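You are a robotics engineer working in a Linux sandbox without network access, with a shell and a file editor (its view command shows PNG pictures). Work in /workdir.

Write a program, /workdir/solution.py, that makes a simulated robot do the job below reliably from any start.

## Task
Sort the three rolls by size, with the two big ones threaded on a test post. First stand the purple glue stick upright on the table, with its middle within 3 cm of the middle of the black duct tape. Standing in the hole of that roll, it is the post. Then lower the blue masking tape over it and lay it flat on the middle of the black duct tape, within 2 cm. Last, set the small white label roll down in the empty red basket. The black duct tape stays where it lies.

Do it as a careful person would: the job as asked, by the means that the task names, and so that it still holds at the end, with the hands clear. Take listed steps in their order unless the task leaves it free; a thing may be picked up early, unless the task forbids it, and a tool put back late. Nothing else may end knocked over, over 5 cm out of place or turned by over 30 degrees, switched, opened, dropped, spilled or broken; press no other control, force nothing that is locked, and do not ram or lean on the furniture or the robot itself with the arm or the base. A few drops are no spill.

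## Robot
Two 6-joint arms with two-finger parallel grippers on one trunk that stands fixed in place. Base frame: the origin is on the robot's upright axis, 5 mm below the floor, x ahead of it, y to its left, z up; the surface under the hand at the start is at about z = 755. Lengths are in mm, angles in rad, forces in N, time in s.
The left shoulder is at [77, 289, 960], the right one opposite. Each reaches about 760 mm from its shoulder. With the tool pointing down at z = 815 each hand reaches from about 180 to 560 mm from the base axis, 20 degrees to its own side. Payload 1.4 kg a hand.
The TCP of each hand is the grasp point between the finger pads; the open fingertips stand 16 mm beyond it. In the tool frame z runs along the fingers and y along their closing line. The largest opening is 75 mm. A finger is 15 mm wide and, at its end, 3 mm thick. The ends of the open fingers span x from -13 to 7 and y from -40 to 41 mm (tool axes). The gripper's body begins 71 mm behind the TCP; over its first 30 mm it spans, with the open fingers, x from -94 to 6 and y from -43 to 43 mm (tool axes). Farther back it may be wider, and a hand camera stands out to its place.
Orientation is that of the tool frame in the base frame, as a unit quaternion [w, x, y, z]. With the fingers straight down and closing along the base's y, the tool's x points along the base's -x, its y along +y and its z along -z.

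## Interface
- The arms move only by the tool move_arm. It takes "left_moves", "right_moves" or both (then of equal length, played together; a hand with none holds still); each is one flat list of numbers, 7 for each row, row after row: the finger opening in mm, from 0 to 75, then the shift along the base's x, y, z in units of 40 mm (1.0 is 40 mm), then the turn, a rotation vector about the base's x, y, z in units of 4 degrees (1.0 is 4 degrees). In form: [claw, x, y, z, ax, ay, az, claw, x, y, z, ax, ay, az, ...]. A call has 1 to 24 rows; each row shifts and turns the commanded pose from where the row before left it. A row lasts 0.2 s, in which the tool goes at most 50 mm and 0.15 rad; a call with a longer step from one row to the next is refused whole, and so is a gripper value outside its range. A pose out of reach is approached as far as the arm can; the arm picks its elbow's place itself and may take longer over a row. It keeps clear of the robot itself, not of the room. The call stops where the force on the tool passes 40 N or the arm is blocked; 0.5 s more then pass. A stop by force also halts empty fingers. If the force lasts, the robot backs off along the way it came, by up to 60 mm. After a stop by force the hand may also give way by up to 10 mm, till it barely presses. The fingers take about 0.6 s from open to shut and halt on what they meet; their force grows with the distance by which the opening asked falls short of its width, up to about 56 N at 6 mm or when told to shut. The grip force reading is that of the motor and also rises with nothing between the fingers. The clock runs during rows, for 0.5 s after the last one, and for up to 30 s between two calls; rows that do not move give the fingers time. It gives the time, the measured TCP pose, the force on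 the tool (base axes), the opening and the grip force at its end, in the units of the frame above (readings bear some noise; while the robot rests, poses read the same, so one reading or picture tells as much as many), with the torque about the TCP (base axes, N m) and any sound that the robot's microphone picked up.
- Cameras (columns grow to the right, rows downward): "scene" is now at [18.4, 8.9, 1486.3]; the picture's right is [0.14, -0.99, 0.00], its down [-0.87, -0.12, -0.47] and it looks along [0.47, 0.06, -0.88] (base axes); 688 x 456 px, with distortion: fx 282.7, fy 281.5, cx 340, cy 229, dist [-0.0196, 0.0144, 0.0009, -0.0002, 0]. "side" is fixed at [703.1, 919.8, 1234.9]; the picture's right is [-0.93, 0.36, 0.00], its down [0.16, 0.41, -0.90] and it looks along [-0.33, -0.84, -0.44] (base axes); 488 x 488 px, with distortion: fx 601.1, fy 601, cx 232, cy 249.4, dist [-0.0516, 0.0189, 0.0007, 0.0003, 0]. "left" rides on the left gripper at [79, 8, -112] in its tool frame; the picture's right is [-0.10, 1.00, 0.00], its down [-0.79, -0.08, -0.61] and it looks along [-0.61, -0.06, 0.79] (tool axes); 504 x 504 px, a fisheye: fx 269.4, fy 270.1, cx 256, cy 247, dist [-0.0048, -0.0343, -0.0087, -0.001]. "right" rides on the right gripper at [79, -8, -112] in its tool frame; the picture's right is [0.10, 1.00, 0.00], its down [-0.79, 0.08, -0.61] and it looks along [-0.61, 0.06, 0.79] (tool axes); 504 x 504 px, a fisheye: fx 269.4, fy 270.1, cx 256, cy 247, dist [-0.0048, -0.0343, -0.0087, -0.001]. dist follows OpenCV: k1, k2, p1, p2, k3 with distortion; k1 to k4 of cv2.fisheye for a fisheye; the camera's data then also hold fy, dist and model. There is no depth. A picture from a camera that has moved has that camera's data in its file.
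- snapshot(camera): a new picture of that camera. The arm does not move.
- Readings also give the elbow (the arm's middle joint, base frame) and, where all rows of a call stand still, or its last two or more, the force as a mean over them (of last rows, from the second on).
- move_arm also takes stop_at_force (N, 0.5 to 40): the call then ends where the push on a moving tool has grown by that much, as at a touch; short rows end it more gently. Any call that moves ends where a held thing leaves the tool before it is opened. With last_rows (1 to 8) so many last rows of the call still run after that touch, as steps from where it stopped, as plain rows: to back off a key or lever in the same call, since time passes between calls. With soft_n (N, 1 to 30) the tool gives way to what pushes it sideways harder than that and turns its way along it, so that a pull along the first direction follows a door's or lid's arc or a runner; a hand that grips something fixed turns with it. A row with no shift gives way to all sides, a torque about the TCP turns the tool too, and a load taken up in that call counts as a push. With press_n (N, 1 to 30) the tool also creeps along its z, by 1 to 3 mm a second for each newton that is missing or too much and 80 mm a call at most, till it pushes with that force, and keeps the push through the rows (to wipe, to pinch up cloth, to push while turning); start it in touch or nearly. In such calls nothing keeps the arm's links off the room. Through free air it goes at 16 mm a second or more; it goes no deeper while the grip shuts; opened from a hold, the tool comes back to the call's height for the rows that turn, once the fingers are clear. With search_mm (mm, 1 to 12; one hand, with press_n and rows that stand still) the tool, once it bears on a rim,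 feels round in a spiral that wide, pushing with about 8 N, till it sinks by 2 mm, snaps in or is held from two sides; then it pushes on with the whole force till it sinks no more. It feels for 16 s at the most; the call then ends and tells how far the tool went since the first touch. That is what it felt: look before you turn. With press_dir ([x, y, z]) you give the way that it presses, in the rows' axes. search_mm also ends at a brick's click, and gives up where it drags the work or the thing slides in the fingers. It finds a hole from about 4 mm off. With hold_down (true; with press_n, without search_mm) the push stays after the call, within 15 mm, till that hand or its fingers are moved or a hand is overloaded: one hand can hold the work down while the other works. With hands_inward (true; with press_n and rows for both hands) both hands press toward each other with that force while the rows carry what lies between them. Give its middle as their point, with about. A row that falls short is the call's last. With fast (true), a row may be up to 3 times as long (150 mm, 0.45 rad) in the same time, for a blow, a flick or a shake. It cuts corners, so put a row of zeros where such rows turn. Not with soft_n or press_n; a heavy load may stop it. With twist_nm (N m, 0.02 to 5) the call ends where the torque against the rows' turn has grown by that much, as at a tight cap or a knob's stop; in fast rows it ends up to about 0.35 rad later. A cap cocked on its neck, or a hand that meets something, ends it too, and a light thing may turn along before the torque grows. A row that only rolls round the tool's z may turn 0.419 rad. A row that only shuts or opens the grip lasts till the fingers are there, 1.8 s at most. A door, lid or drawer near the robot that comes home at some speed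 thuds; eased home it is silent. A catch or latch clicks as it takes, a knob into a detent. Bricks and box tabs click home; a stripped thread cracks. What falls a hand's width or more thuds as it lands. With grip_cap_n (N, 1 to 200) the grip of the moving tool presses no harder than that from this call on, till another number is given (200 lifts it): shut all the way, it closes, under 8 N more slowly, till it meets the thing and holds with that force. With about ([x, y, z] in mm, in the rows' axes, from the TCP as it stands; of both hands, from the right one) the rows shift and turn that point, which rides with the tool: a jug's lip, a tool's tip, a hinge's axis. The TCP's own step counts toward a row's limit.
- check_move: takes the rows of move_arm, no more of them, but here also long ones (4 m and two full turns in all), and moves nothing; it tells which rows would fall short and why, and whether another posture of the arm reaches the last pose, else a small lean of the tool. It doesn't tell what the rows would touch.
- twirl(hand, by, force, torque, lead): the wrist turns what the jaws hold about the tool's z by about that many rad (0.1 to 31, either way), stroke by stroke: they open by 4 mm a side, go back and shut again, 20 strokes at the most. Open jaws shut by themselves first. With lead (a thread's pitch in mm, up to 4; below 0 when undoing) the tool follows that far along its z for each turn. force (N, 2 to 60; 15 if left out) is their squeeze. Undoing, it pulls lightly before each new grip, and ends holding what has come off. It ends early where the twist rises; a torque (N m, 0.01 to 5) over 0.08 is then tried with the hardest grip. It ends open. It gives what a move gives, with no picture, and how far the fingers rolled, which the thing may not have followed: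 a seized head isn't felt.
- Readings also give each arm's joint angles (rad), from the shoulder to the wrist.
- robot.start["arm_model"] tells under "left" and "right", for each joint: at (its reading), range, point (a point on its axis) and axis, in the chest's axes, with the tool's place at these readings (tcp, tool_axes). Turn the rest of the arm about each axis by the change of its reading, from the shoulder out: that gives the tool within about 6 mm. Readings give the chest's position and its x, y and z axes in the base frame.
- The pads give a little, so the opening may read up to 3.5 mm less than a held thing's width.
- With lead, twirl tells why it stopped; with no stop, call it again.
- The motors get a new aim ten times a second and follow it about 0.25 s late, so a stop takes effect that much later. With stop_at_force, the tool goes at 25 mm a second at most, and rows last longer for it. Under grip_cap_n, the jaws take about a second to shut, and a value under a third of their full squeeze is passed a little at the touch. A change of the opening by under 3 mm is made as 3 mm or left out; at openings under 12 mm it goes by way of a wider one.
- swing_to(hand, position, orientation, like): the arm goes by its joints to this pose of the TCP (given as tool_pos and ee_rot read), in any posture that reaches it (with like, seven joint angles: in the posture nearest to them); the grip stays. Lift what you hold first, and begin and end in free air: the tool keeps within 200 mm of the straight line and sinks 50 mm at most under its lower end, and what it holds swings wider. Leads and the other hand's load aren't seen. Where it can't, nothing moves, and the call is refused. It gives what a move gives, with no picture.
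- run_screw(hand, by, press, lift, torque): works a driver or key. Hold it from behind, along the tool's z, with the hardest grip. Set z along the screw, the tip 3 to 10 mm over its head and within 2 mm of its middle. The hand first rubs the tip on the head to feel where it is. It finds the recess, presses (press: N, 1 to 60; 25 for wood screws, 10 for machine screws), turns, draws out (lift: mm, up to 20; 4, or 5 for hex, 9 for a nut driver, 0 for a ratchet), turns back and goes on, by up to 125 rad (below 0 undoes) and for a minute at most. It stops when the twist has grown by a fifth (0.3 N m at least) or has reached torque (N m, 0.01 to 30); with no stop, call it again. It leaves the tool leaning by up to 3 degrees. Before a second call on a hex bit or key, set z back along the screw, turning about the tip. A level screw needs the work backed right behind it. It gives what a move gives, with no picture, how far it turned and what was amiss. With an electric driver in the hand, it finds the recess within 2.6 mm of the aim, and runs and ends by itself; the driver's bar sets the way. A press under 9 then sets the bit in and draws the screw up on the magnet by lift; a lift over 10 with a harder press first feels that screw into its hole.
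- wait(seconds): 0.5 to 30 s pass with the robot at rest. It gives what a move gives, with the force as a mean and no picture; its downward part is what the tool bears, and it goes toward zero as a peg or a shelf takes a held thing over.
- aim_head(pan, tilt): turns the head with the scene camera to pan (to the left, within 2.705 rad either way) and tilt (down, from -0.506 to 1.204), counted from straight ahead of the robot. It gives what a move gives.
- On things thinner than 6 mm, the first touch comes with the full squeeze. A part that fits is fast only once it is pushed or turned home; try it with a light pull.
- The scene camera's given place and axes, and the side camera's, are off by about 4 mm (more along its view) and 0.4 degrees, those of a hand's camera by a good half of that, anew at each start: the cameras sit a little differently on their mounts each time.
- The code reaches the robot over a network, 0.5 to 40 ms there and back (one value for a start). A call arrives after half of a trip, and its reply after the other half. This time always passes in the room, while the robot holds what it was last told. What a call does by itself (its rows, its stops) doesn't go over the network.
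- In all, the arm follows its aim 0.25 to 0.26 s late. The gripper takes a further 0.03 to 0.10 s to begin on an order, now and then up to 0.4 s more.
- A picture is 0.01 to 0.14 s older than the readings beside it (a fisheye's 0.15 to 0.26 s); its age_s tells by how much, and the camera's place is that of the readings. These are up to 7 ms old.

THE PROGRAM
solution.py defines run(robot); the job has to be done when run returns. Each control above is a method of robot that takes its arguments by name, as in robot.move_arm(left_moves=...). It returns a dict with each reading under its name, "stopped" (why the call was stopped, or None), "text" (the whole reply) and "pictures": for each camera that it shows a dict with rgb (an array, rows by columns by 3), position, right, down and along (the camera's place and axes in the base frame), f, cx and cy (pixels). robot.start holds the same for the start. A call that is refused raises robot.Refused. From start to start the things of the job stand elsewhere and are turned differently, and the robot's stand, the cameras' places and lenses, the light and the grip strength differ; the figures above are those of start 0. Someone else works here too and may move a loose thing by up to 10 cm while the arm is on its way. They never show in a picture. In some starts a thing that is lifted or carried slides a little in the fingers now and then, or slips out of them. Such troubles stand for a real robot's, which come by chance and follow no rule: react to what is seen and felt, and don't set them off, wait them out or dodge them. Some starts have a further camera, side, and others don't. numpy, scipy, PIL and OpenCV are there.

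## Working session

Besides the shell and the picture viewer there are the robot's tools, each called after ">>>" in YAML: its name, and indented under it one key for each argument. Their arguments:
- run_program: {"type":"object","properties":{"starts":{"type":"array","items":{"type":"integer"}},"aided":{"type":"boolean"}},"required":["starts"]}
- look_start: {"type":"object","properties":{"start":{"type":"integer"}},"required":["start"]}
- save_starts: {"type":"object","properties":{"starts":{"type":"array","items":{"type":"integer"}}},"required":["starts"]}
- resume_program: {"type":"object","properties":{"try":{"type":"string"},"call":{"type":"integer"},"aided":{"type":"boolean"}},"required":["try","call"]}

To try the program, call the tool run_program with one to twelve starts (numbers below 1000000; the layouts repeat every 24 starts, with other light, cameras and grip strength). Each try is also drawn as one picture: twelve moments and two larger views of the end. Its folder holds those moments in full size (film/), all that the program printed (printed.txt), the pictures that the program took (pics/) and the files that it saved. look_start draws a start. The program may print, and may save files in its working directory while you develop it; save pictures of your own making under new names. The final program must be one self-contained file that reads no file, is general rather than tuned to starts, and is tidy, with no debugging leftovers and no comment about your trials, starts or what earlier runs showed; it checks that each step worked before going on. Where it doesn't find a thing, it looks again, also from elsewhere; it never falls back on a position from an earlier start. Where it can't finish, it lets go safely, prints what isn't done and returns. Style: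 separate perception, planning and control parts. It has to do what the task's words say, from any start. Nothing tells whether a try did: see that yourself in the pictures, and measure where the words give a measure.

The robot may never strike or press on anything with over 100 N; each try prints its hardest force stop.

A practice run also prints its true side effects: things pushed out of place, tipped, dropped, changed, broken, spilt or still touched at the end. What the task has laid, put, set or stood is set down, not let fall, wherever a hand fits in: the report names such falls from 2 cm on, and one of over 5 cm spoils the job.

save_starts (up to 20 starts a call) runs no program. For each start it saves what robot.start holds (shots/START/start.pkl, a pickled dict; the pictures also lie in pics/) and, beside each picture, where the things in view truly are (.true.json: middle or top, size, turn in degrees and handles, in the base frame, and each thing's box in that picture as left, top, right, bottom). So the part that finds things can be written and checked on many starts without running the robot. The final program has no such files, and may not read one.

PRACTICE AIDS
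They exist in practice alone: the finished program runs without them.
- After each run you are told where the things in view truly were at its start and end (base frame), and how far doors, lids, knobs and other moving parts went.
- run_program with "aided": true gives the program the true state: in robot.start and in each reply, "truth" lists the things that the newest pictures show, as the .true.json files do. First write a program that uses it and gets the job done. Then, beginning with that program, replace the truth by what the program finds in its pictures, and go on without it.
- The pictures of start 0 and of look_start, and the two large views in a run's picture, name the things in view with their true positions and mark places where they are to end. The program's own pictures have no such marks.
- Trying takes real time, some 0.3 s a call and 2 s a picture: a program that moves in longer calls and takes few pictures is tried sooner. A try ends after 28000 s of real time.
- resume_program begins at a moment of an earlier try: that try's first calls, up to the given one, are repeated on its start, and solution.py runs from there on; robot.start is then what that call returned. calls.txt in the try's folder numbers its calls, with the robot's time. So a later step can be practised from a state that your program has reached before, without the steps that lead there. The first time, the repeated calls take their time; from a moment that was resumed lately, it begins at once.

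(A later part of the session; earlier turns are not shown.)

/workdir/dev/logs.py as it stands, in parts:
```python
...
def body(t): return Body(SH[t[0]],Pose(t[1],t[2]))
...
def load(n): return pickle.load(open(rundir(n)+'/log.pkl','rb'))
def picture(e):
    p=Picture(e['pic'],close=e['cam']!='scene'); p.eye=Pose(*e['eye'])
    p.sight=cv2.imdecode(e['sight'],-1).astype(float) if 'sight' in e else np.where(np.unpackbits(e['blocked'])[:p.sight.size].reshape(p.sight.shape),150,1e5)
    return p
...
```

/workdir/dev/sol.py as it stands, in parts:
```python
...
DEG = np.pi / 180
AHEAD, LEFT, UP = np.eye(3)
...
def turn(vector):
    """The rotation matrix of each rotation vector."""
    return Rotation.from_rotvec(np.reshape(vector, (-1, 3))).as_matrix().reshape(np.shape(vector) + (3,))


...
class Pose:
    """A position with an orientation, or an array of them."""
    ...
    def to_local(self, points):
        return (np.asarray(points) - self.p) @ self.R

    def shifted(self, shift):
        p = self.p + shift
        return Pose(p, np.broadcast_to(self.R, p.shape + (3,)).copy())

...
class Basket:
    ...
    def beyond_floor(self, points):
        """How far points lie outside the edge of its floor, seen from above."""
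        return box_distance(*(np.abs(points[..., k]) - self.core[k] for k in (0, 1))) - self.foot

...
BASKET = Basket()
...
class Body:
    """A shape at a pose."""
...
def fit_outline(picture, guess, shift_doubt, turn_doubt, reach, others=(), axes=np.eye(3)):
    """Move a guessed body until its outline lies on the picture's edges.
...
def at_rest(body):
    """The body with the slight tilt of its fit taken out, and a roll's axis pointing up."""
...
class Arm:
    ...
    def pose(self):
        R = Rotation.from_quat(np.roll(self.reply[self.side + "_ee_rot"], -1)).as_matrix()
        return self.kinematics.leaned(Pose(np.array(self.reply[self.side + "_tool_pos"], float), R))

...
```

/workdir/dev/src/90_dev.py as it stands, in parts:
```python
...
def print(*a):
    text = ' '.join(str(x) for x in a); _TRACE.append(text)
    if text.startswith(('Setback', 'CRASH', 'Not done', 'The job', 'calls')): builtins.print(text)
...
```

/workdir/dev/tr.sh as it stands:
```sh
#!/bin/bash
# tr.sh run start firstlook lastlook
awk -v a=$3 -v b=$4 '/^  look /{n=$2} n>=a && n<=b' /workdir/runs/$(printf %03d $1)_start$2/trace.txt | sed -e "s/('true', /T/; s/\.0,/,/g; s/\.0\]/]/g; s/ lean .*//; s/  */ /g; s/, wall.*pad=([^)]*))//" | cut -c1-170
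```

View /workdir/dev/a.png

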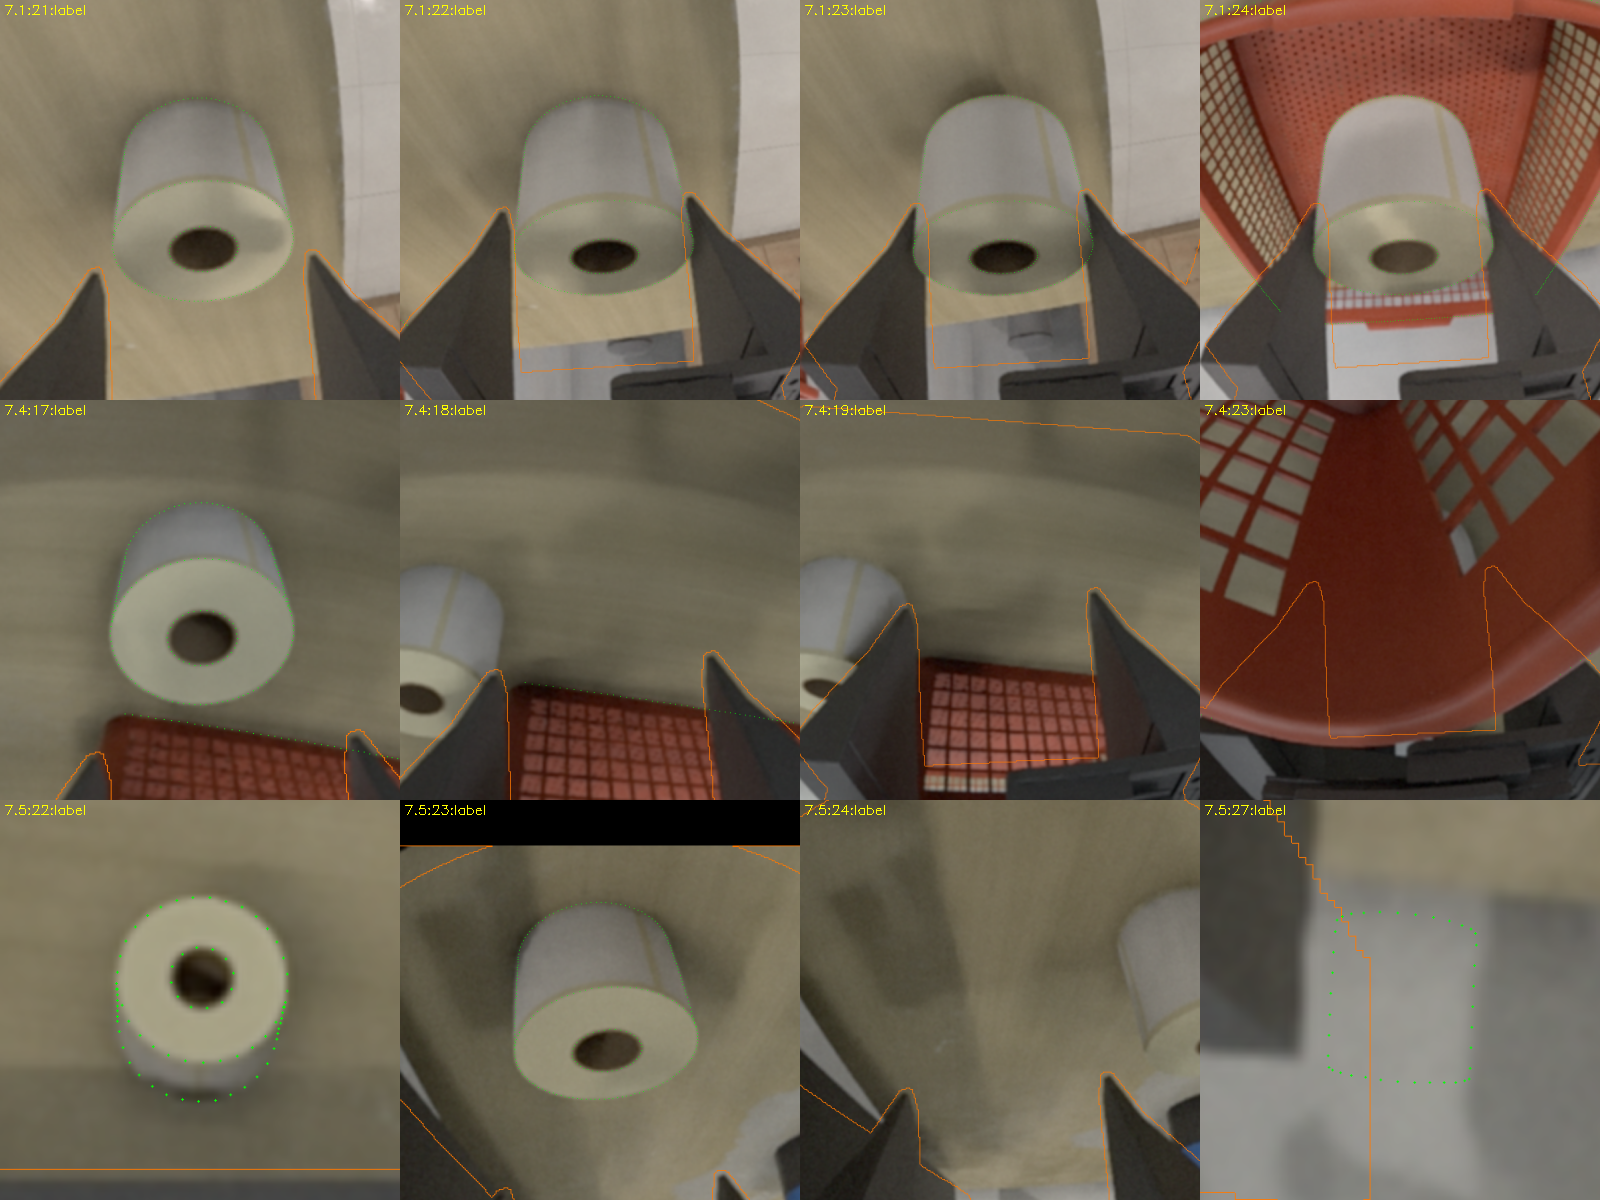

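```bash
cd /workdir/dev && ./tr.sh 7 1 25 31 | grep -v touch_down; echo ======;  ./tr.sh 7 5 3 7;  echo =====; grep -B14 -m1 Setback ../runs/007_start3/trace.txt | cut -c1-180;  python logs.py 7.1:26:label 7.1:27:label 7.1:30:label 7.1:31:label 7.5:4:glue 7.5:5:glue 7.5:6:glue 7.3:14:mask
```

```text
 look 25 call 94 left table 755.9 0.0s 
 basket [684.2 248.5 815.2] ax [0.3 1.4] q0.87 s0.83 T[685, 245, 817], 0)
 label [555.7 224.6 933.3] ax [0.2 0.2] q0.89 s1.00 held T[556, 225, 933], 1)
 l settle call 95 to [551.8 225.2 823.1] by [-0.2 -0.6 -129.4] err [1.3 -2.1 15.7] [-0.6 -1.5 -0.3] F [-0.3, 0.2, 1] w 67.2
 l settle call 96 to [552.2 224.6 827.8] by [-0.9 1.5 -11] err [-3.4 1.2 -5.1] [0.3 0.4 0.2] F [-5.7, 1.7, 0] w 67.2
 l settle call 97 to [550.9 225.4 822.7] by [2.1 -0.4 0] err [0.3 -0.4 0.9] [0.2 -0.2 0.2] F [2.5, -0.3, -1.1] w 67.2
 in hand [3.3 -0.2 19] [-19.8 0.2 -53.8] change 0.1 mm 0.0 deg
 look 26 call 98 left table 755.9 0.0s 
 basket [682.5 242.3 814.7] ax [-0.5 -0.4] q0.92 s0.66 T[685, 245, 817], 0)
 label [554.7 224.1 804.8] ax [-0.0 -0.3] q0.73 s0.20 held T[555, 224, 805], 1)
 l settle call 99 to [550.2 218.8 822.7] by [-1.0 -6.2 -0.9] err [2.0 1.1 1.1] [-0.0 -0.5 0.1] F [2.8, -0.3, -0.1] w 67.2
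 in hand [5.6 -0.4 36.4] [-0.2 0.2 -57.3] change 17.6 mm 20.0 deg
 look 27 call 100 left table 755.9 0.0s 
 basket [681.7 239.2 814] ax [-0.6 -0.6] q0.93 s0.65 T[685, 245, 817], 0)
 label [559.8 217.7 787.3] ax [-19.4 5.2] q1.00 s0.02 held T[556, 219, 805], 0)
Setback: there is no room or reach for the hand.
 l survey call 102 to [250.0 450.0 990] by [-302.2 230.1 166.2] err [5.5 -2.4 -1.2] [-0.0 -0.0 0.3] F [5, 2.3, -0.3] w 67.2
 look 28 call 103 scene table 755.9 0.1s UNSEEN ['duct tape', 'label roll']
 basket [685.3 248.6 814.9] ax [-0.4 -0.5] q0.89 s1.00 
 maskin [461.4 -139.1 809.9] ax [0.1 -0.1] q0.94 s0.78 T[451, -135, 818], 0)
 glue s [460.6 -129.6 804.4] ax [-0.0 0] q0.73 s0.80 T[456, -129, 799], 0)
 label [250.4 445.3 952.4] ax [0.0 0.3] q1.00 s0.02 held T[250, 448, 967], 20)
PLACE ('left', 'set the label roll on a free place', 67.2, 34.8)
 l line_up call 105 to [375.3 1.6 880.3] by [119.8 -446.0 -108.5] err [-2.3 0.8 5.6] [-1.9 -2.2 0.2] F [-0.9, 2.1, 0.9] w 67.2
 l settle call 106 to [375.3 1.6 880.3] by [2.3 -0.8 -5.6] err [-0.7 0.4 -3.3] [0.6 0.1 0.1] F [-0.4, 1.1, -1.7] w 67.2
 look 29 call 107 left table 755.9 0.1s 
 maskin [452.0 -133.3 821.3] ax [0.0 0.8] q0.99 s0.89 T[451, -135, 818], 0)
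 glue s [459.5 -129.8 806.5] ax [0.4 0.7] q0.88 s0.77 T[456, -129, 799], 0)
 label [369.4 0.9 840.8] ax [0.2 -0.5] NOFIT held T[374, 1, 855], 20)
 l settle call 108 to [375.3 1.6 832.8] by [0.7 -0.4 -44.2] err [1.2 -0.4 2.5] [0.2 -0.5 0.3] F [3.1, -3.3, 0.9] w 67.2
 look 30 call 109 left table 756.4 0.0s 
 maskin [453.1 -131.9 820.1] ax [0.0 0.3] q0.93 s0.79 T[451, -135, 818], 0)
 label [371.6 -0.6 798.7] ax [-0.4 -0.2] NOFIT held T[375, -1, 813], 19)
RELEASE left
 l place call 121 to [375.5 1.1 874] by [0.0 0.0 60] err [-3.5 3.1 -15.8] [1.1 1.4 0] F [-5.2, 4.1, -1.8] w 75.1
 look 31 call 122 left table 756.4 0.1s 
 maskin [453.6 -131.6 821.4] ax [-0.0 0.1] q0.93 s0.78 T[451, -135, 818], 0)
 label [362.4 -2.1 789.7] ax [0.3 -0.2] q0.96 s1.00 T[363, -4, 785], 0)
 l survey call 123 to [250.0 450.0 990] by [-122.0 445.8 131.8] err [5.1 -1.6 8.5] [-0.1 2.4 -0.3] F [3.6, 2.1, 2.1] w 75.1
======
 look 3 call 11 right table 751.9 0.1s 
 glue s [443.1 -187.4 800.7] ax [-0.3 -0.2] q0.81 s1.00 T[445, -187, 796], 0)
 duct t [480.0 -270.9 775.2] ax [0.2 -0.1] q0.98 s0.57 T[477, -272, 778], 0)
GRIP right
 r new call 13 to [441.2 -185.3 865.6] by [0.0 0.0 38.5] err [-4.1 -0.9 -12.8] [-0.5 1.6 0] F [0.4, 0.2, -1.2] w 23.9
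 in hand [6.6 0.2 50.2] [-9.1 -0.4 -56.6] change 24.2 mm 1.2 deg
 look 4 call 14 right table 751.7 0.0s 
 duct t [480.7 -270.6 776.5] ax [0.0 -0.1] q0.96 s0.64 T[477, -272, 778], 0)
 glue s [437.8 -187.9 802.4] ax [0.4 0.7] q0.82 s0.98 held T[439, -188, 796], 1)
PLACE ('right', 'stand the glue stick in the duct tape', 23.9, 20.6)
 r line_up call 15 to [479.3 -270.5 927.7] by [42.2 -84.3 74.9] err [-42.4 83.7 8.3] [-0.7 0.5 -30] F [-4.9, -2, -1.8] w 0.0
Setback: the glue stick slipped out of the fingers.
 r survey call 16 to [250.0 -450.0 990] by [-186.9 -263.2 54] err [2.3 -1.8 -1.1] [-3.8 -0.5 0.1] F [4.1, -1.5, 1.1] w 0.0
 look 5 call 17 scene table 752.6 0.3s 
 basket [600.9 110.5 808.2] ax [-0.0 0.1] q0.91 s1.00 
 maskin [222.9 -248.5 765.2] ax [-0.0 0.1] q1.00 s0.73 T[219, -251, 766], 0)
 label [255.9 -25.9 780.2] ax [-0.0 0] q0.89 s1.00 T[252, -26, 782], 0)
 glue s [441.2 -186.7 801.1] ax [-0.0 -0] q0.88 s1.00 T[439, -189, 796], 0)
 duct t [479.7 -269.2 776.3] ax [-0.1 0] q0.95 s1.00 T[477, -272, 778], 0)
PICK ('right', Grasp(pitch=10, level=70, 'stand the glue stick in the duct tape')
 r line_up call 18 to [437.6 -185.7 901] by [185.3 266.1 -87.9] err [-4.9 -0.2 3.9] [3.1 0.3 0.5] F [-9, -4.1, -2.5] w 60.3
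 r settle call 19 to [437.6 -185.7 901] by [4.9 0.2 -3.9] err [2.4 1.6 -0.2] [0.2 -0.4 0.2] F [-4.3, -1.7, -1.1] w 60.3
 look 6 call 20 right table 752.6 0.1s 
 glue s [438.4 -190.2 800.6] ax [0.2 0.2] q0.81 s1.00 T[439, -189, 796], 0)
 duct t [481.9 -271.3 776.5] ax [-0.2 0.3] q0.98 s0.83 T[477, -272, 778], 0)
 r settle call 21 to [434.7 -188.9 876.1] by [-5.3 -4.8 -24.7] err [2.3 2.0 2.7] [0.1 -0.6 0] F [-0.1, -0.3, 3] w 60.3
 r settle call 22 to [435.4 -188.3 876.9] by [-1.6 -1.4 -1.9] err [-1.7 -0.7 -2.3] [-0.2 0.6 -0.1] F [-5, -2.2, 0] w 60.3
 look 7 call 23 right table 752.1 0.1s 
 glue s [435.7 -191.9 798.5] ax [0.6 -0.5] q0.82 s1.00 T[439, -189, 796], 0)
 duct t [478.5 -273.2 773.6] ax [0.6 0.1] q0.97 s0.78 T[477, -272, 778], 0)
 r settle call 24 to [432.7 -190.9 823.5] by [-1.0 -1.9 -51.1] err [2.4 0.8 2.8] [-0.0 -0.3 -0.3] F [-0.1, 0.6, 1.5] w 60.3
 r settle call 25 to [433.4 -190.7 824.3] by [-1.7 -0.6 -2] err [0.1 -1.1 -0.7] [-0.1 -0.2 0.1] F [0.8, 0, 1.2] w 60.3
=====
      glue s [518.5 -110.2 798.5] ax [0.8 0.7] q0.95 s0.78  ('true', [518.0, -123.0, 788.0], 0)
      duct t [515.1 -110.2 773.2] ax [-0.6 0.0] q0.93 s0.90  ('true', [515.0, -124.0, 770.0], 0)
      maskin [274.8 -15.7 788.3] ax [1.5 1.2] q0.93 s0.82 held ('true', [279.0, -27.0, 785.0], 2)
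PLACE ('right', 'lay the masking tape over the post', 18.6, 50.1)
    r line_up    call 50 to [476.1 -143.1 895.8] by [171.5 -91.1 96.8] err [1.0 6.6 9.5] [-4.0 -0.3 0.9] F [1.8, 1.5, 1.2] w 18.6 lean [-0.2 3.1]
    r settle     call 51 to [476.1 -143.1 895.8] by [-1.0 -6.6 -9.5] err [-0.5 -2.1 -11.6] [-1.4 0.8 -0.9] F [6.0, 2.9, 0.1] w 18.6 lean [-0.2 3.1]
   in hand [-3.0 46.6 10.6] [-10.1 -0.3 -56.4] change 0.4 mm 0.1 deg
  look 14 call 52 right table 748.0 0.1s  
      glue s [513.2 -117.4 803.3] ax [0.0 -0.1] q0.85 s0.33  ('true', [518.0, -123.0, 788.0], 0)
      duct t [515.4 -119.2 773.4] ax [0.0 -0.2] q0.96 s0.56  ('true', [515.0, -124.0, 770.0], 0)
      maskin [512.1 -116.6 873.0] ax [1.0 1.3] q0.97 s0.83 held ('true', [511.0, -121.0, 869.0], 2)
    r settle     call 53 to [474.7 -144.5 832.0] by [-0.9 0.7 -52.2] err [-0.5 -0.6 8.2] [0.5 -0.3 -0.3] F [1.0, 1.2, 0.5] w 18.6 lean [-0.3 3.2]
    r settle     call 54 to [474.5 -144.7 834.5] by [0.3 0.4 -5.7] err [1.6 0.3 4.1] [0.7 -1.0 -0.1] F [2.4, 1.4, 1.8] w 18.6 lean [-0.3 3.2]
    r settle     call 55 to [476.1 -144.4 868.6] by [0.0 0.0 30.0] err [-4.2 -1.1 -15.4] [-0.5 1.7 0.2] F [-0.7, 0.8, -3.3] w 18.6 lean [-0.3 3.2]
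Setback: something is under the right hand.
```

View /workdir/dev/a.png

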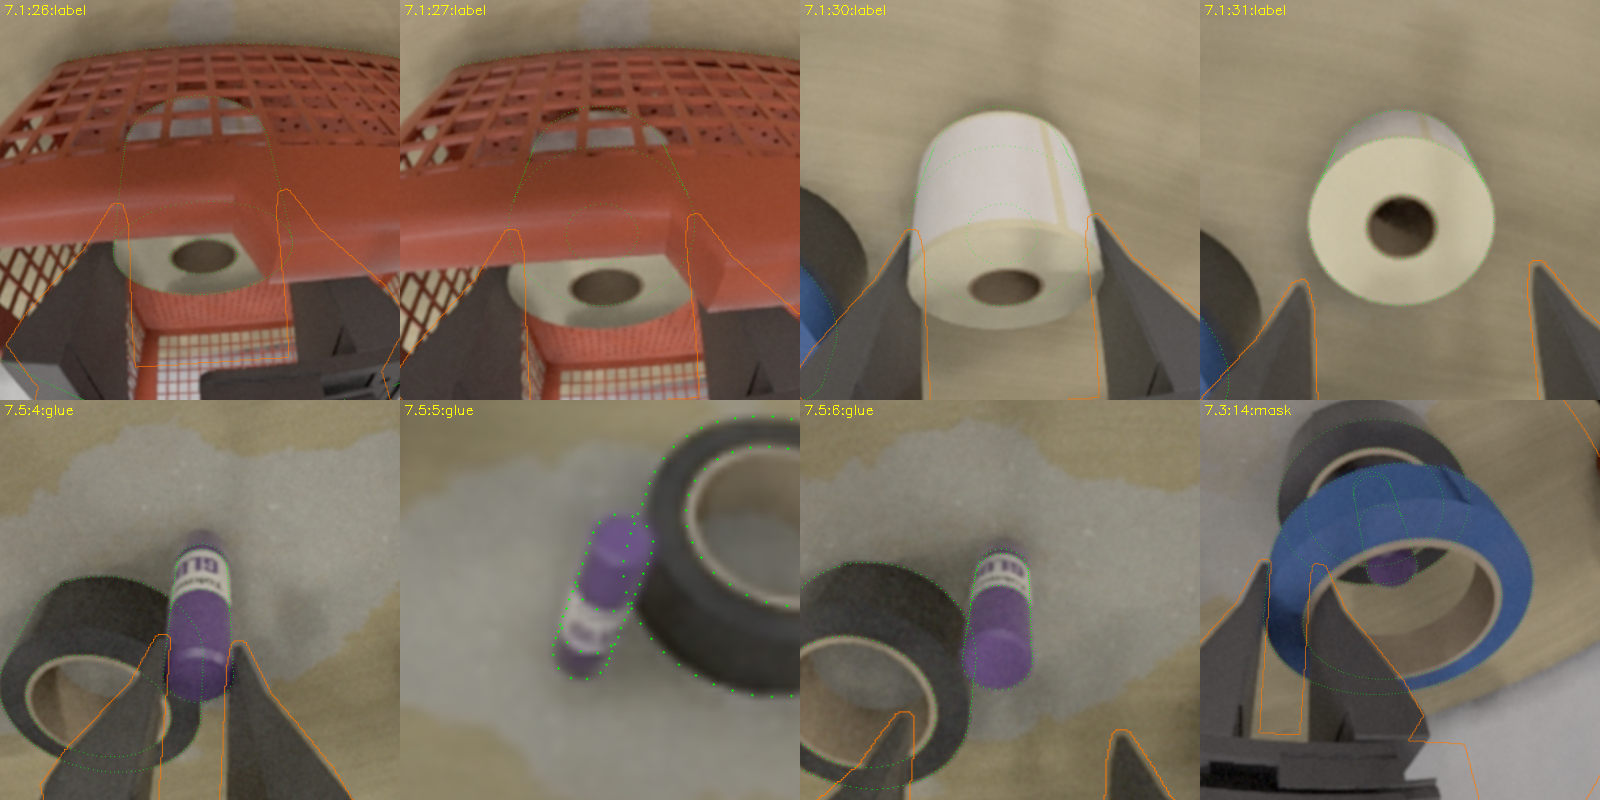

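```bash
cd /workdir/dev && ./tr.sh 7 5 33 39 | grep -v -E "touch_down|in hand|maskin|glue"; ./tr.sh 7 2 22 25 | grep -v -E "touch_down|in hand|maskin|glue"; python logs.py 7.5:34 7.5:35 7.5:36 7.5:37 7.2:24 7.2:25
```

```text
 look 33 call 119 left table 740.2 0.1s 
 basket [595.8 114.5 798.8] ax [0.3 -1] q1.00 s0.50 T[599, 113, 814], 0)
 label [345.8 -1.1 770.6] ax [0.4 -1] q0.61 s1.00 T[338, -15, 782], 0)
 l settle call 120 to [342.3 2.4 777.4] by [-1.7 4.2 0.7] err [-1.7 1.3 -4.4] [0.5 0.6 -0.1] F [1.6, 0.6, -1.8] w 75.0
 look 34 call 121 left table 742.6 0.1s 
 basket [582.6 119.9 801.7] ax [0.4 -0.7] q0.99 s0.48 T[599, 113, 814], 0)
 label [346.4 -1.7 771.1] ax [0.7 -1] q0.62 s1.00 T[338, -15, 782], 0)
GRIP left
 l new call 123 to [340.7 3.7 811.4] by [0.0 0.0 38.5] err [-7.4 8.9 -11.2] [1.8 1.6 0.1] F [-1.1, -0.3, -6.5] w 67.0
 look 35 call 124 left table 743.1 0.0s 
 basket [575.8 115.9 817.4] ax [-3.7 -2.2] q0.97 s0.55 T[599, 113, 814], 0)
 label [338.8 7.1 796.2] ax [2.4 -2.5] q0.85 s1.00 held T[330, -7, 808], 3)
PLACE ('left', 'set the label roll in the basket', 67, 34.2)
 l line_up call 125 to [625.5 139.5 940.5] by [292.2 126.9 140.3] err [0.4 -8.1 7.1] [-0.3 -1.0 -0.2] F [2.8, -1.3, 0.1] w 66.8
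 l settle call 126 to [625.5 139.5 940.5] by [-0.4 8.1 -7.1] err [1.9 -0.9 3.9] [-0.1 -0.6 -0] F [-5.7, 0.8, -2.6] w 66.8
 look 36 call 127 left table 743.1 0.1s 
 basket [568.6 116.0 812.5] ax [0.4 -0.4] q0.81 s0.34 T[599, 113, 814], 0)
 label [635.3 136.6 940] ax [-0.5 0] q0.88 s1.00 held T[637, 135, 951], 0)
 l settle call 128 to [618.8 139.0 936] by [-8.6 0.4 -8.4] err [-1.0 2.3 -17.5] [0.7 1.9 -0.1] F [15.5, -4.1, 0.7] w 66.8
 l settle call 129 to [618.5 139.7 928.6] by [0.7 -1.6 10.1] err [0.7 0.6 0.8] [-0.1 0.1 -0] F [4.9, -2, -1.3] w 66.8
 look 37 call 130 left table 743.1 0.1s 
 basket [568.9 113.1 814.5] ax [-0.0 0] q0.79 s0.31 T[599, 113, 814], 0)
 label [627.0 138.5 924.8] ax [0.3 -0.1] q0.92 s1.00 held T[627, 137, 935], 1)
 l settle call 131 to [619.4 135.3 807.9] by [0.2 -5.0 -121.5] err [1.4 0.6 17.3] [-0.5 -1.5 -0.3] F [0.1, 0.9, 0.3] w 66.8
 l settle call 132 to [619.8 135.4 813.1] by [-1.0 -0.5 -12.1] err [-4.0 0.7 -6.9] [0.2 0.7 0.1] F [-8.4, 3.8, -1.5] w 66.8
 l settle call 133 to [618.3 135.5 806.2] by [2.5 -0.6 0] err [0.7 0.8 2.2] [0.1 -0.0 0.2] F [-0.5, 0.1, -0.8] w 66.8
 look 38 call 134 left table 743.1 0.1s 
 basket [581.7 136.3 807.2] ax [2.0 1.1] q0.84 s0.35 T[599, 113, 814], 0)
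 label [626.6 134.4 804] ax [-0.0 -0] q0.88 s1.00 held T[623, 130, 815], 1)
 l line_up call 135 to [619.0 136.3 938.4] by [0.0 0.0 130] err [-0.6 -3.1 -18.2] [0.3 1.2 -0.2] F [-2.3, 1, -5.6] w 66.8
 l line_up call 136 to [629.5 165.2 930.7] by [11.1 32.0 10.5] err [-0.1 -0.9 -0.2] [-0.1 0.2 0.5] F [2.7, -0.8, -1.3] w 66.8
 l settle call 137 to [629.5 165.2 930.7] by [0.1 0.9 0.2] err [1.2 -0.6 2.2] [0.1 -0.3 0.1] F [0.3, -0.9, -2.5] w 66.8
 look 39 call 138 left table 743.1 0.0s 
 basket [574.8 126.7 807.1] ax [0.0 -1.1] q0.72 s0.32 T[599, 113, 814], 0)
 label [638.6 162.7 928.3] ax [-0.2 -0.1] q0.94 s1.00 held T[639, 160, 939], 0)
 l settle call 139 to [638.8 156.7 930.6] by [8.1 -7.9 -2.3] err [1.7 2.2 19.9] [-0.6 -2.5 -0.2] F [-12, 3.6, -4.1] w 66.8
 l settle call 140 to [639.3 157.3 936.6] by [-1.2 -1.6 -13.9] err [-0.2 0.2 -1.2] [0.1 0.3 -0.3] F [-2.8, 1.4, 0.1] w 66.8
 look 22 call 82 left table 743.1 0.1s 
 basket [702.1 179.2 811.8] ax [-1.3 1.9] q0.85 s0.56 T[709, 188, 803], 0)
 label [320.8 208.5 771.8] ax [-1.1 -0.5] q0.99 s1.00 T[317, 210, 771], 0)
 l settle call 83 to [318.0 212.2 826.9] by [-0.8 -1.4 -28.4] err [2.5 -2.1 2.5] [-0.5 -0.3 -0.4] F [0.9, 0.8, 2.4] w 75.1
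 l settle call 84 to [318.8 211.5 827.6] by [-1.7 1.4 -1.8] err [-0.2 -0.3 -0.8] [-0.4 -0.3 -0.3] F [-2.1, 0, 1.7] w 75.1
 look 23 call 85 left table 743.9 0.1s 
 basket [697.3 176.7 806.6] ax [-0.4 1.3] q0.80 s0.59 T[709, 188, 803], 0)
 label [319.1 208.3 771.9] ax [-0.0 -0.4] q0.84 s1.00 T[317, 210, 771], 0)
 l settle call 86 to [317.9 212.4 780] by [-0.7 1.2 -46.8] err [1.0 -1.0 -0.1] [0.3 -0.1 0.2] F [-0.1, 0.3, 2.3] w 75.1
 look 24 call 87 left table 743.9 0.1s 
 basket [690.1 175.4 808.5] ax [-1.0 1.1] q0.81 s0.54 T[709, 188, 803], 0)
 label [318.4 208.1 772] ax [-0.2 -0.3] q0.65 s1.00 T[317, 210, 771], 0)
GRIP left
 l new call 89 to [318.5 211.6 818.3] by [0.0 0.0 38.5] err [-8.6 2.6 -9.2] [0.6 1.9 0] F [0, 0.4, -5] w 67.3
 look 25 call 90 left table 744.0 0.0s 
 basket [691.5 175.8 809.8] ax [-0.4 1] q0.79 s0.59 T[709, 188, 803], 0)
 label [310.9 211.5 801.2] ax [1.9 -0.8] q0.79 s1.00 held T[309, 213, 800], 2)
PLACE ('left', 'set the label roll in the basket', 67.3, 31.8)
 l line_up call 91 to [603.7 254.7 936.7] by [293.8 40.5 127.6] err [3.2 -3.6 4.7] [1.3 1.7 -0.8] F [-8, 1.5, -2.1] w 67.3
 l settle call 92 to [603.7 254.7 936.7] by [-3.2 3.6 -4.7] err [-2.0 1.6 -16.3] [0.7 2.4 0.5] F [16.7, -3.8, 1.8] w 67.3
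 l settle call 93 to [603.1 255.2 929.7] by [1.4 -1.1 9.3] err [0.9 -0.2 4.7] [-0.1 -0.7 0.4] F [11.7, -1.7, 1.4] w 67.3
```

View /workdir/dev/a.png

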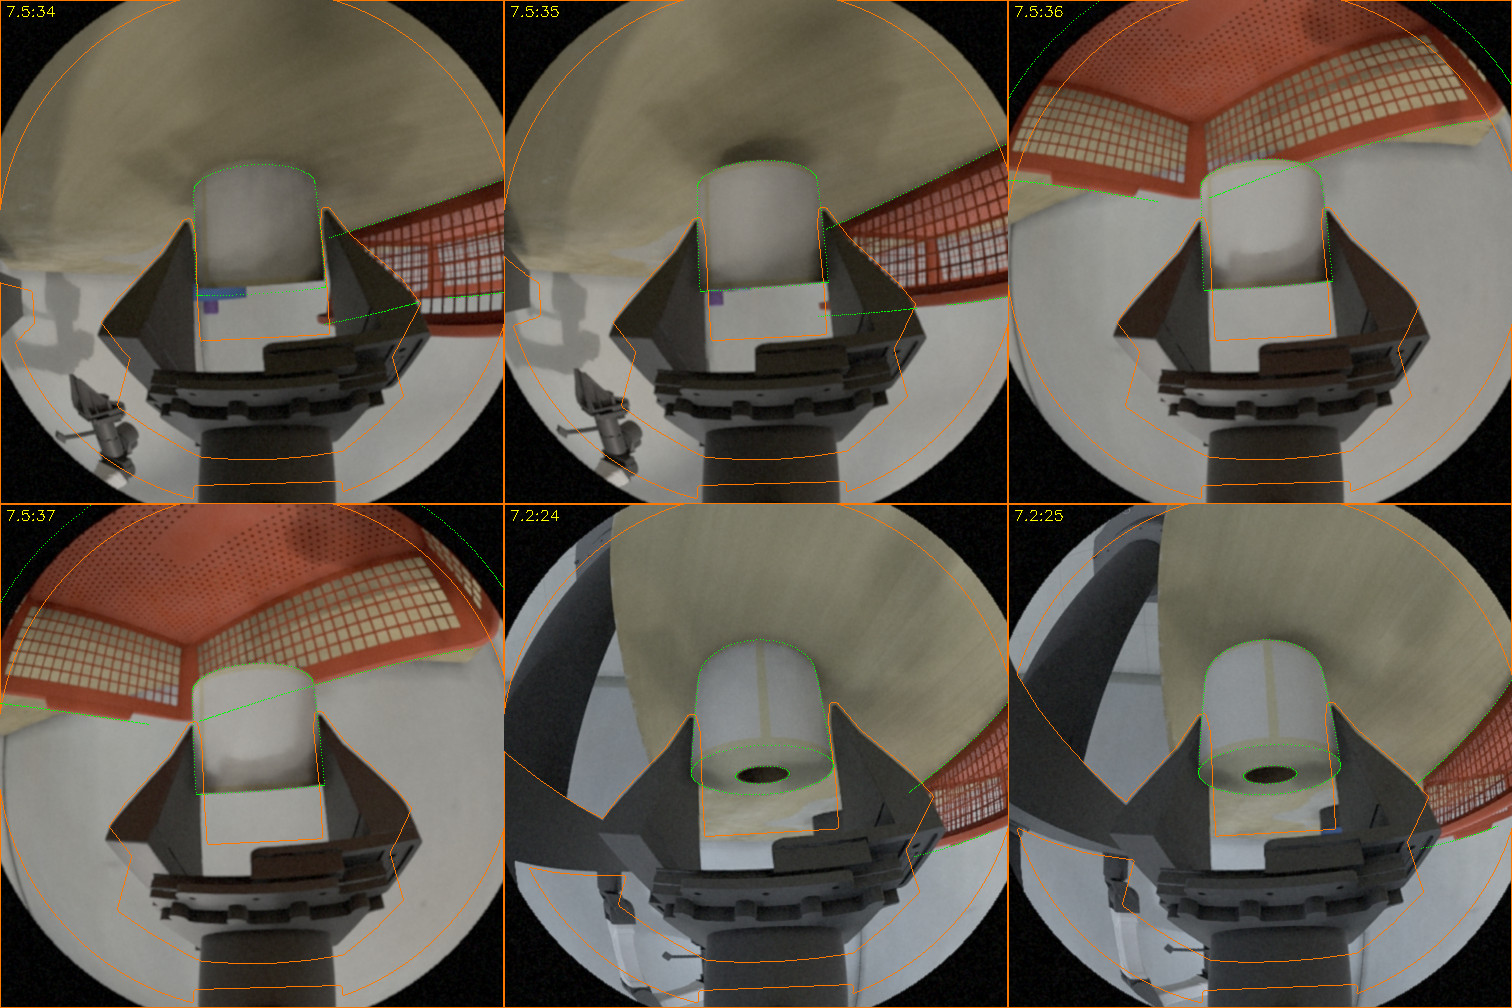

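```bash
cd /workdir/dev && cat > bk.py <<'E'
from logs import *
import collections
R=collections.defaultdict(list)
for a in sys.argv[1:]:
    L=load(a); S=None; TB=None
    for e in L:
        for t in e['truth'] or []:
            if t['name']=='spare basket' and 'centre' in t and TB is None: TB=t
    for i,e in enumerate(L):
        F={t[0]:body(t) for t in e['fits']}; T={t['name']:t for t in e['truth'] or [] if 'centre' in t}
        TB=T.get('spare basket',TB)
        if e['cam']=='scene':
            S=F.get('basket',S); continue
        H=[body(t) for t in e['held'] if t[0]=='label roll']
        if not H or 'spare label roll' not in T: continue
        c=np.array(T['spare label roll']['centre']); tb=Pose(np.array(TB['centre'])-5*UP,turn([v for k,v in TB.items() if 'turn' in k or k=='yaw'][0]*DEG*UP))
        if BASKET.beyond_floor(tb.to_local(c))>0: continue
        if tb.R[:,0]@S.pose.R[:,0]<0: tb=Pose(tb.p,turn(np.pi*UP)@tb.R)
        p=picture(e); g=Body(BASKET,at_rest(S).pose.shifted((e['table']-S.foot)*UP)); out=[]
        for k in (0.01,0.5,1,2,5):
            f=fit_outline(p,g,np.array([1,1,.5])*k,np.array([.12,.12,.15])*k*DEG,18,H); d=f.body.pose.to_local(H[0].pose.p)-tb.to_local(c); R[k].append(d); out.append('%s q%.2f'%(d.round().astype(int),f.quality))
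        if i%2==0 or len(L)<60: print(a,i,'z%.0f'%c[2],'s%.2f'%f.share,*out)
        if i>45: break
for k,v in R.items(): print(k,np.sqrt(np.mean(np.square(v),0)))
E
python bk.py 7.0 7.1 7.2 7.3 7.4 7.5
```

```text
7.0 25 z936 s0.29 [-1 -4  2] q0.12 [-1 -4  2] q0.12 [-1 -4  2] q0.12 [-3  1 -1] q0.70 [-3  1 -1] q0.70
7.0 26 z934 s0.29 [-3 -6  2] q0.06 [-2 -6  2] q0.11 [-2 -6  2] q0.11 [-3  1 -1] q0.71 [-3  1 -1] q0.71
7.0 27 z809 s0.08 [-3 -7  1] q0.01 [-3 -7  1] q0.01 [-3 -7  1] q0.01 [-3 -7  1] q0.01 [-3 -6 -4] q0.67
7.1 24 z931 s0.91 [-3 -1  1] q0.21 [-1 -2  1] q0.54 [-1  0 -1] q0.65 [-2  0 -1] q0.76 [-2  1 -1] q0.73
7.1 25 z933 s0.84 [-3  1  1] q0.00 [-1 -1  1] q0.44 [-1  0 -1] q0.69 [-1  0 -1] q0.71 [-1  3 -3] q0.86
7.1 26 z805 s0.65 [-3  0  1] q0.00 [1 0 0] q0.62 [ 0 -2 -2] q0.75 [-1  0 -3] q0.92 [-1 -1 -3] q0.92
7.1 27 z805 s0.64 [ -7   0 -17] q0.00 [ -4   0 -17] q0.62 [ -5  -1 -19] q0.79 [ -5  -1 -20] q0.94 [ -5  -1 -20] q0.94
7.1 37 z933 s0.92 [-3 -2  0] q0.23 [-4  0  0] q0.41 [-4  3  1] q0.60 [-4  3  1] q0.79 [-3  2  1] q0.71
7.1 38 z799 s0.71 [  0  -2 -18] q0.17 [  2  -2 -19] q0.74 [  2  -2 -18] q0.77 [  1   0 -21] q0.97 [  1   0 -21] q0.97
7.1 39 z949 s0.57 [  7  -2 -11] q0.00 [  7  -2 -11] q0.00 [  8   3 -11] q0.61 [  9   3 -11] q0.74 [ 13   3 -12] q0.73
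7.1 40 z950 s0.29 [ -1   3 -18] q0.29 [ -1   3 -18] q0.29 [ -1   5 -20] q0.76 [ -1   5 -19] q0.76 [ -1   5 -19] q0.76
7.1 41 z952 s0.28 [ -2   6 -18] q0.12 [ -2   5 -18] q0.15 [ -2   7 -19] q0.40 [ -1   8 -19] q0.75 [ 10  -1 -23] q0.90
7.1 42 z822 s0.19 [  2  14 -12] q0.23 [  2  14 -12] q0.22 [  2  14 -12] q0.22 [  3  11 -14] q0.52 [ -1  14 -17] q0.73
7.2 26 z922 s0.73 [0 2 3] q0.30 [0 2 3] q0.32 [-3  2  3] q0.62 [-2  2  3] q0.61 [-2 -1 -1] q0.71
7.2 27 z930 s0.75 [-2  3  3] q0.35 [-2  3  3] q0.40 [-2  1  3] q0.46 [-2  1  2] q0.54 [-1 -1  1] q0.71
7.2 29 z920 s0.67 [-3  2  2] q0.17 [-3  1  2] q0.27 [-3 -1  2] q0.39 [-2 -1  1] q0.74 [-2 -1  1] q0.74
7.2 30 z788 s0.65 [-2  1  2] q0.37 [-2  1  2] q0.37 [-3  1  2] q0.41 [-4  1  1] q0.68 [-4 -2 -3] q0.83
7.2 31 z790 s0.65 [-2  0  3] q0.27 [-2  1  3] q0.31 [-3  2  3] q0.43 [-4  2  3] q0.68 [-5 -2 -4] q0.82
7.3 24 z918 s0.29 [-3  2  1] q0.01 [-3  2  1] q0.03 [-3  3  0] q0.27 [-3  4  0] q0.34 [3 6 0] q0.71
7.3 25 z920 s0.28 [-3  3  1] q0.00 [-3  3  1] q0.00 [-3  4 -1] q0.34 [-3  5 -1] q0.41 [ 2  5 -2] q0.72
7.3 26 z803 s0.21 [-2  2  0] q0.00 [-2  2  0] q0.00 [-2  2  0] q0.00 [-3  1 -6] q0.68 [-3  0 -6] q0.68
7.3 27 z928 s0.28 [0 2 1] q0.01 [0 2 1] q0.01 [2 3 0] q0.26 [1 6 0] q0.75 [1 6 0] q0.74
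7.3 28 z931 s0.27 [-4  3  0] q0.03 [-4  3  0] q0.07 [-4  4  0] q0.21 [-6  5 -1] q0.58 [ 1  5 -1] q0.81
7.3 29 z922 s0.26 [-4  3  0] q0.02 [-4  3  0] q0.02 [-4  4 -1] q0.27 [-3  3 -3] q0.72 [ 1  5 -2] q0.83
7.3 30 z795 s0.15 [-4  3  0] q0.00 [-4  3  0] q0.00 [-4  3  0] q0.00 [-3  3 -5] q0.89 [-1  4 -6] q0.87
7.4 25 z919 s0.65 [ 6 -4  1] q0.11 [ 5 -4  1] q0.12 [ 5 -4  1] q0.13 [4 2 2] q0.38 [-4 -3 -2] q0.83
7.4 26 z803 s0.18 [ 6 -4  0] q0.28 [ 6 -4  0] q0.29 [ 5 -3  0] q0.32 [ 6 -2 -2] q0.70 [ 5 -1 -2] q0.69
7.4 27 z803 s0.17 [ 6 -1  1] q0.29 [ 6 -1  1] q0.26 [ 5 -2  0] q0.28 [ 5 -3  0] q0.49 [ 6  1 -4] q0.79
7.5 36 z951 s0.35 [3 4 0] q0.24 [3 4 0] q0.23 [2 4 0] q0.38 [3 3 1] q0.62 [7 1 0] q0.73
7.5 38 z815 s0.48 [ 4 -2  0] q0.00 [ 4 -2  0] q0.00 [ 4 -3 -3] q0.62 [ 3 -3 -4] q0.76 [ 3 -3 -4] q0.76
7.5 40 z941 s0.31 [1 7 1] q0.46 [1 7 1] q0.44 [1 7 0] q0.41 [2 6 0] q0.42 [10  1 -1] q0.72
7.5 42 z805 s0.51 [2 1 3] q0.41 [2 1 3] q0.53 [2 1 4] q0.73 [2 1 4] q0.72 [2 2 3] q0.73
7.5 44 z928 s0.33 [4 2 0] q0.19 [4 2 0] q0.19 [4 3 0] q0.37 [ 5  3 -1] q0.71 [ 9  0 -1] q0.72
7.5 46 z920 s0.32 [ 2 14  2] q0.24 [ 2 14  2] q0.24 [ 2 14  1] q0.32 [ 3 13  1] q0.36 [13  5  0] q0.69
0.01 [3.3 5.1 6.5]
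0.5 [3.1 5.1 6.5]
1 [3.1 5.3 6.9]
2 [3.5 4.8 7.3]
5 [5.8 3.8 7.8]
```

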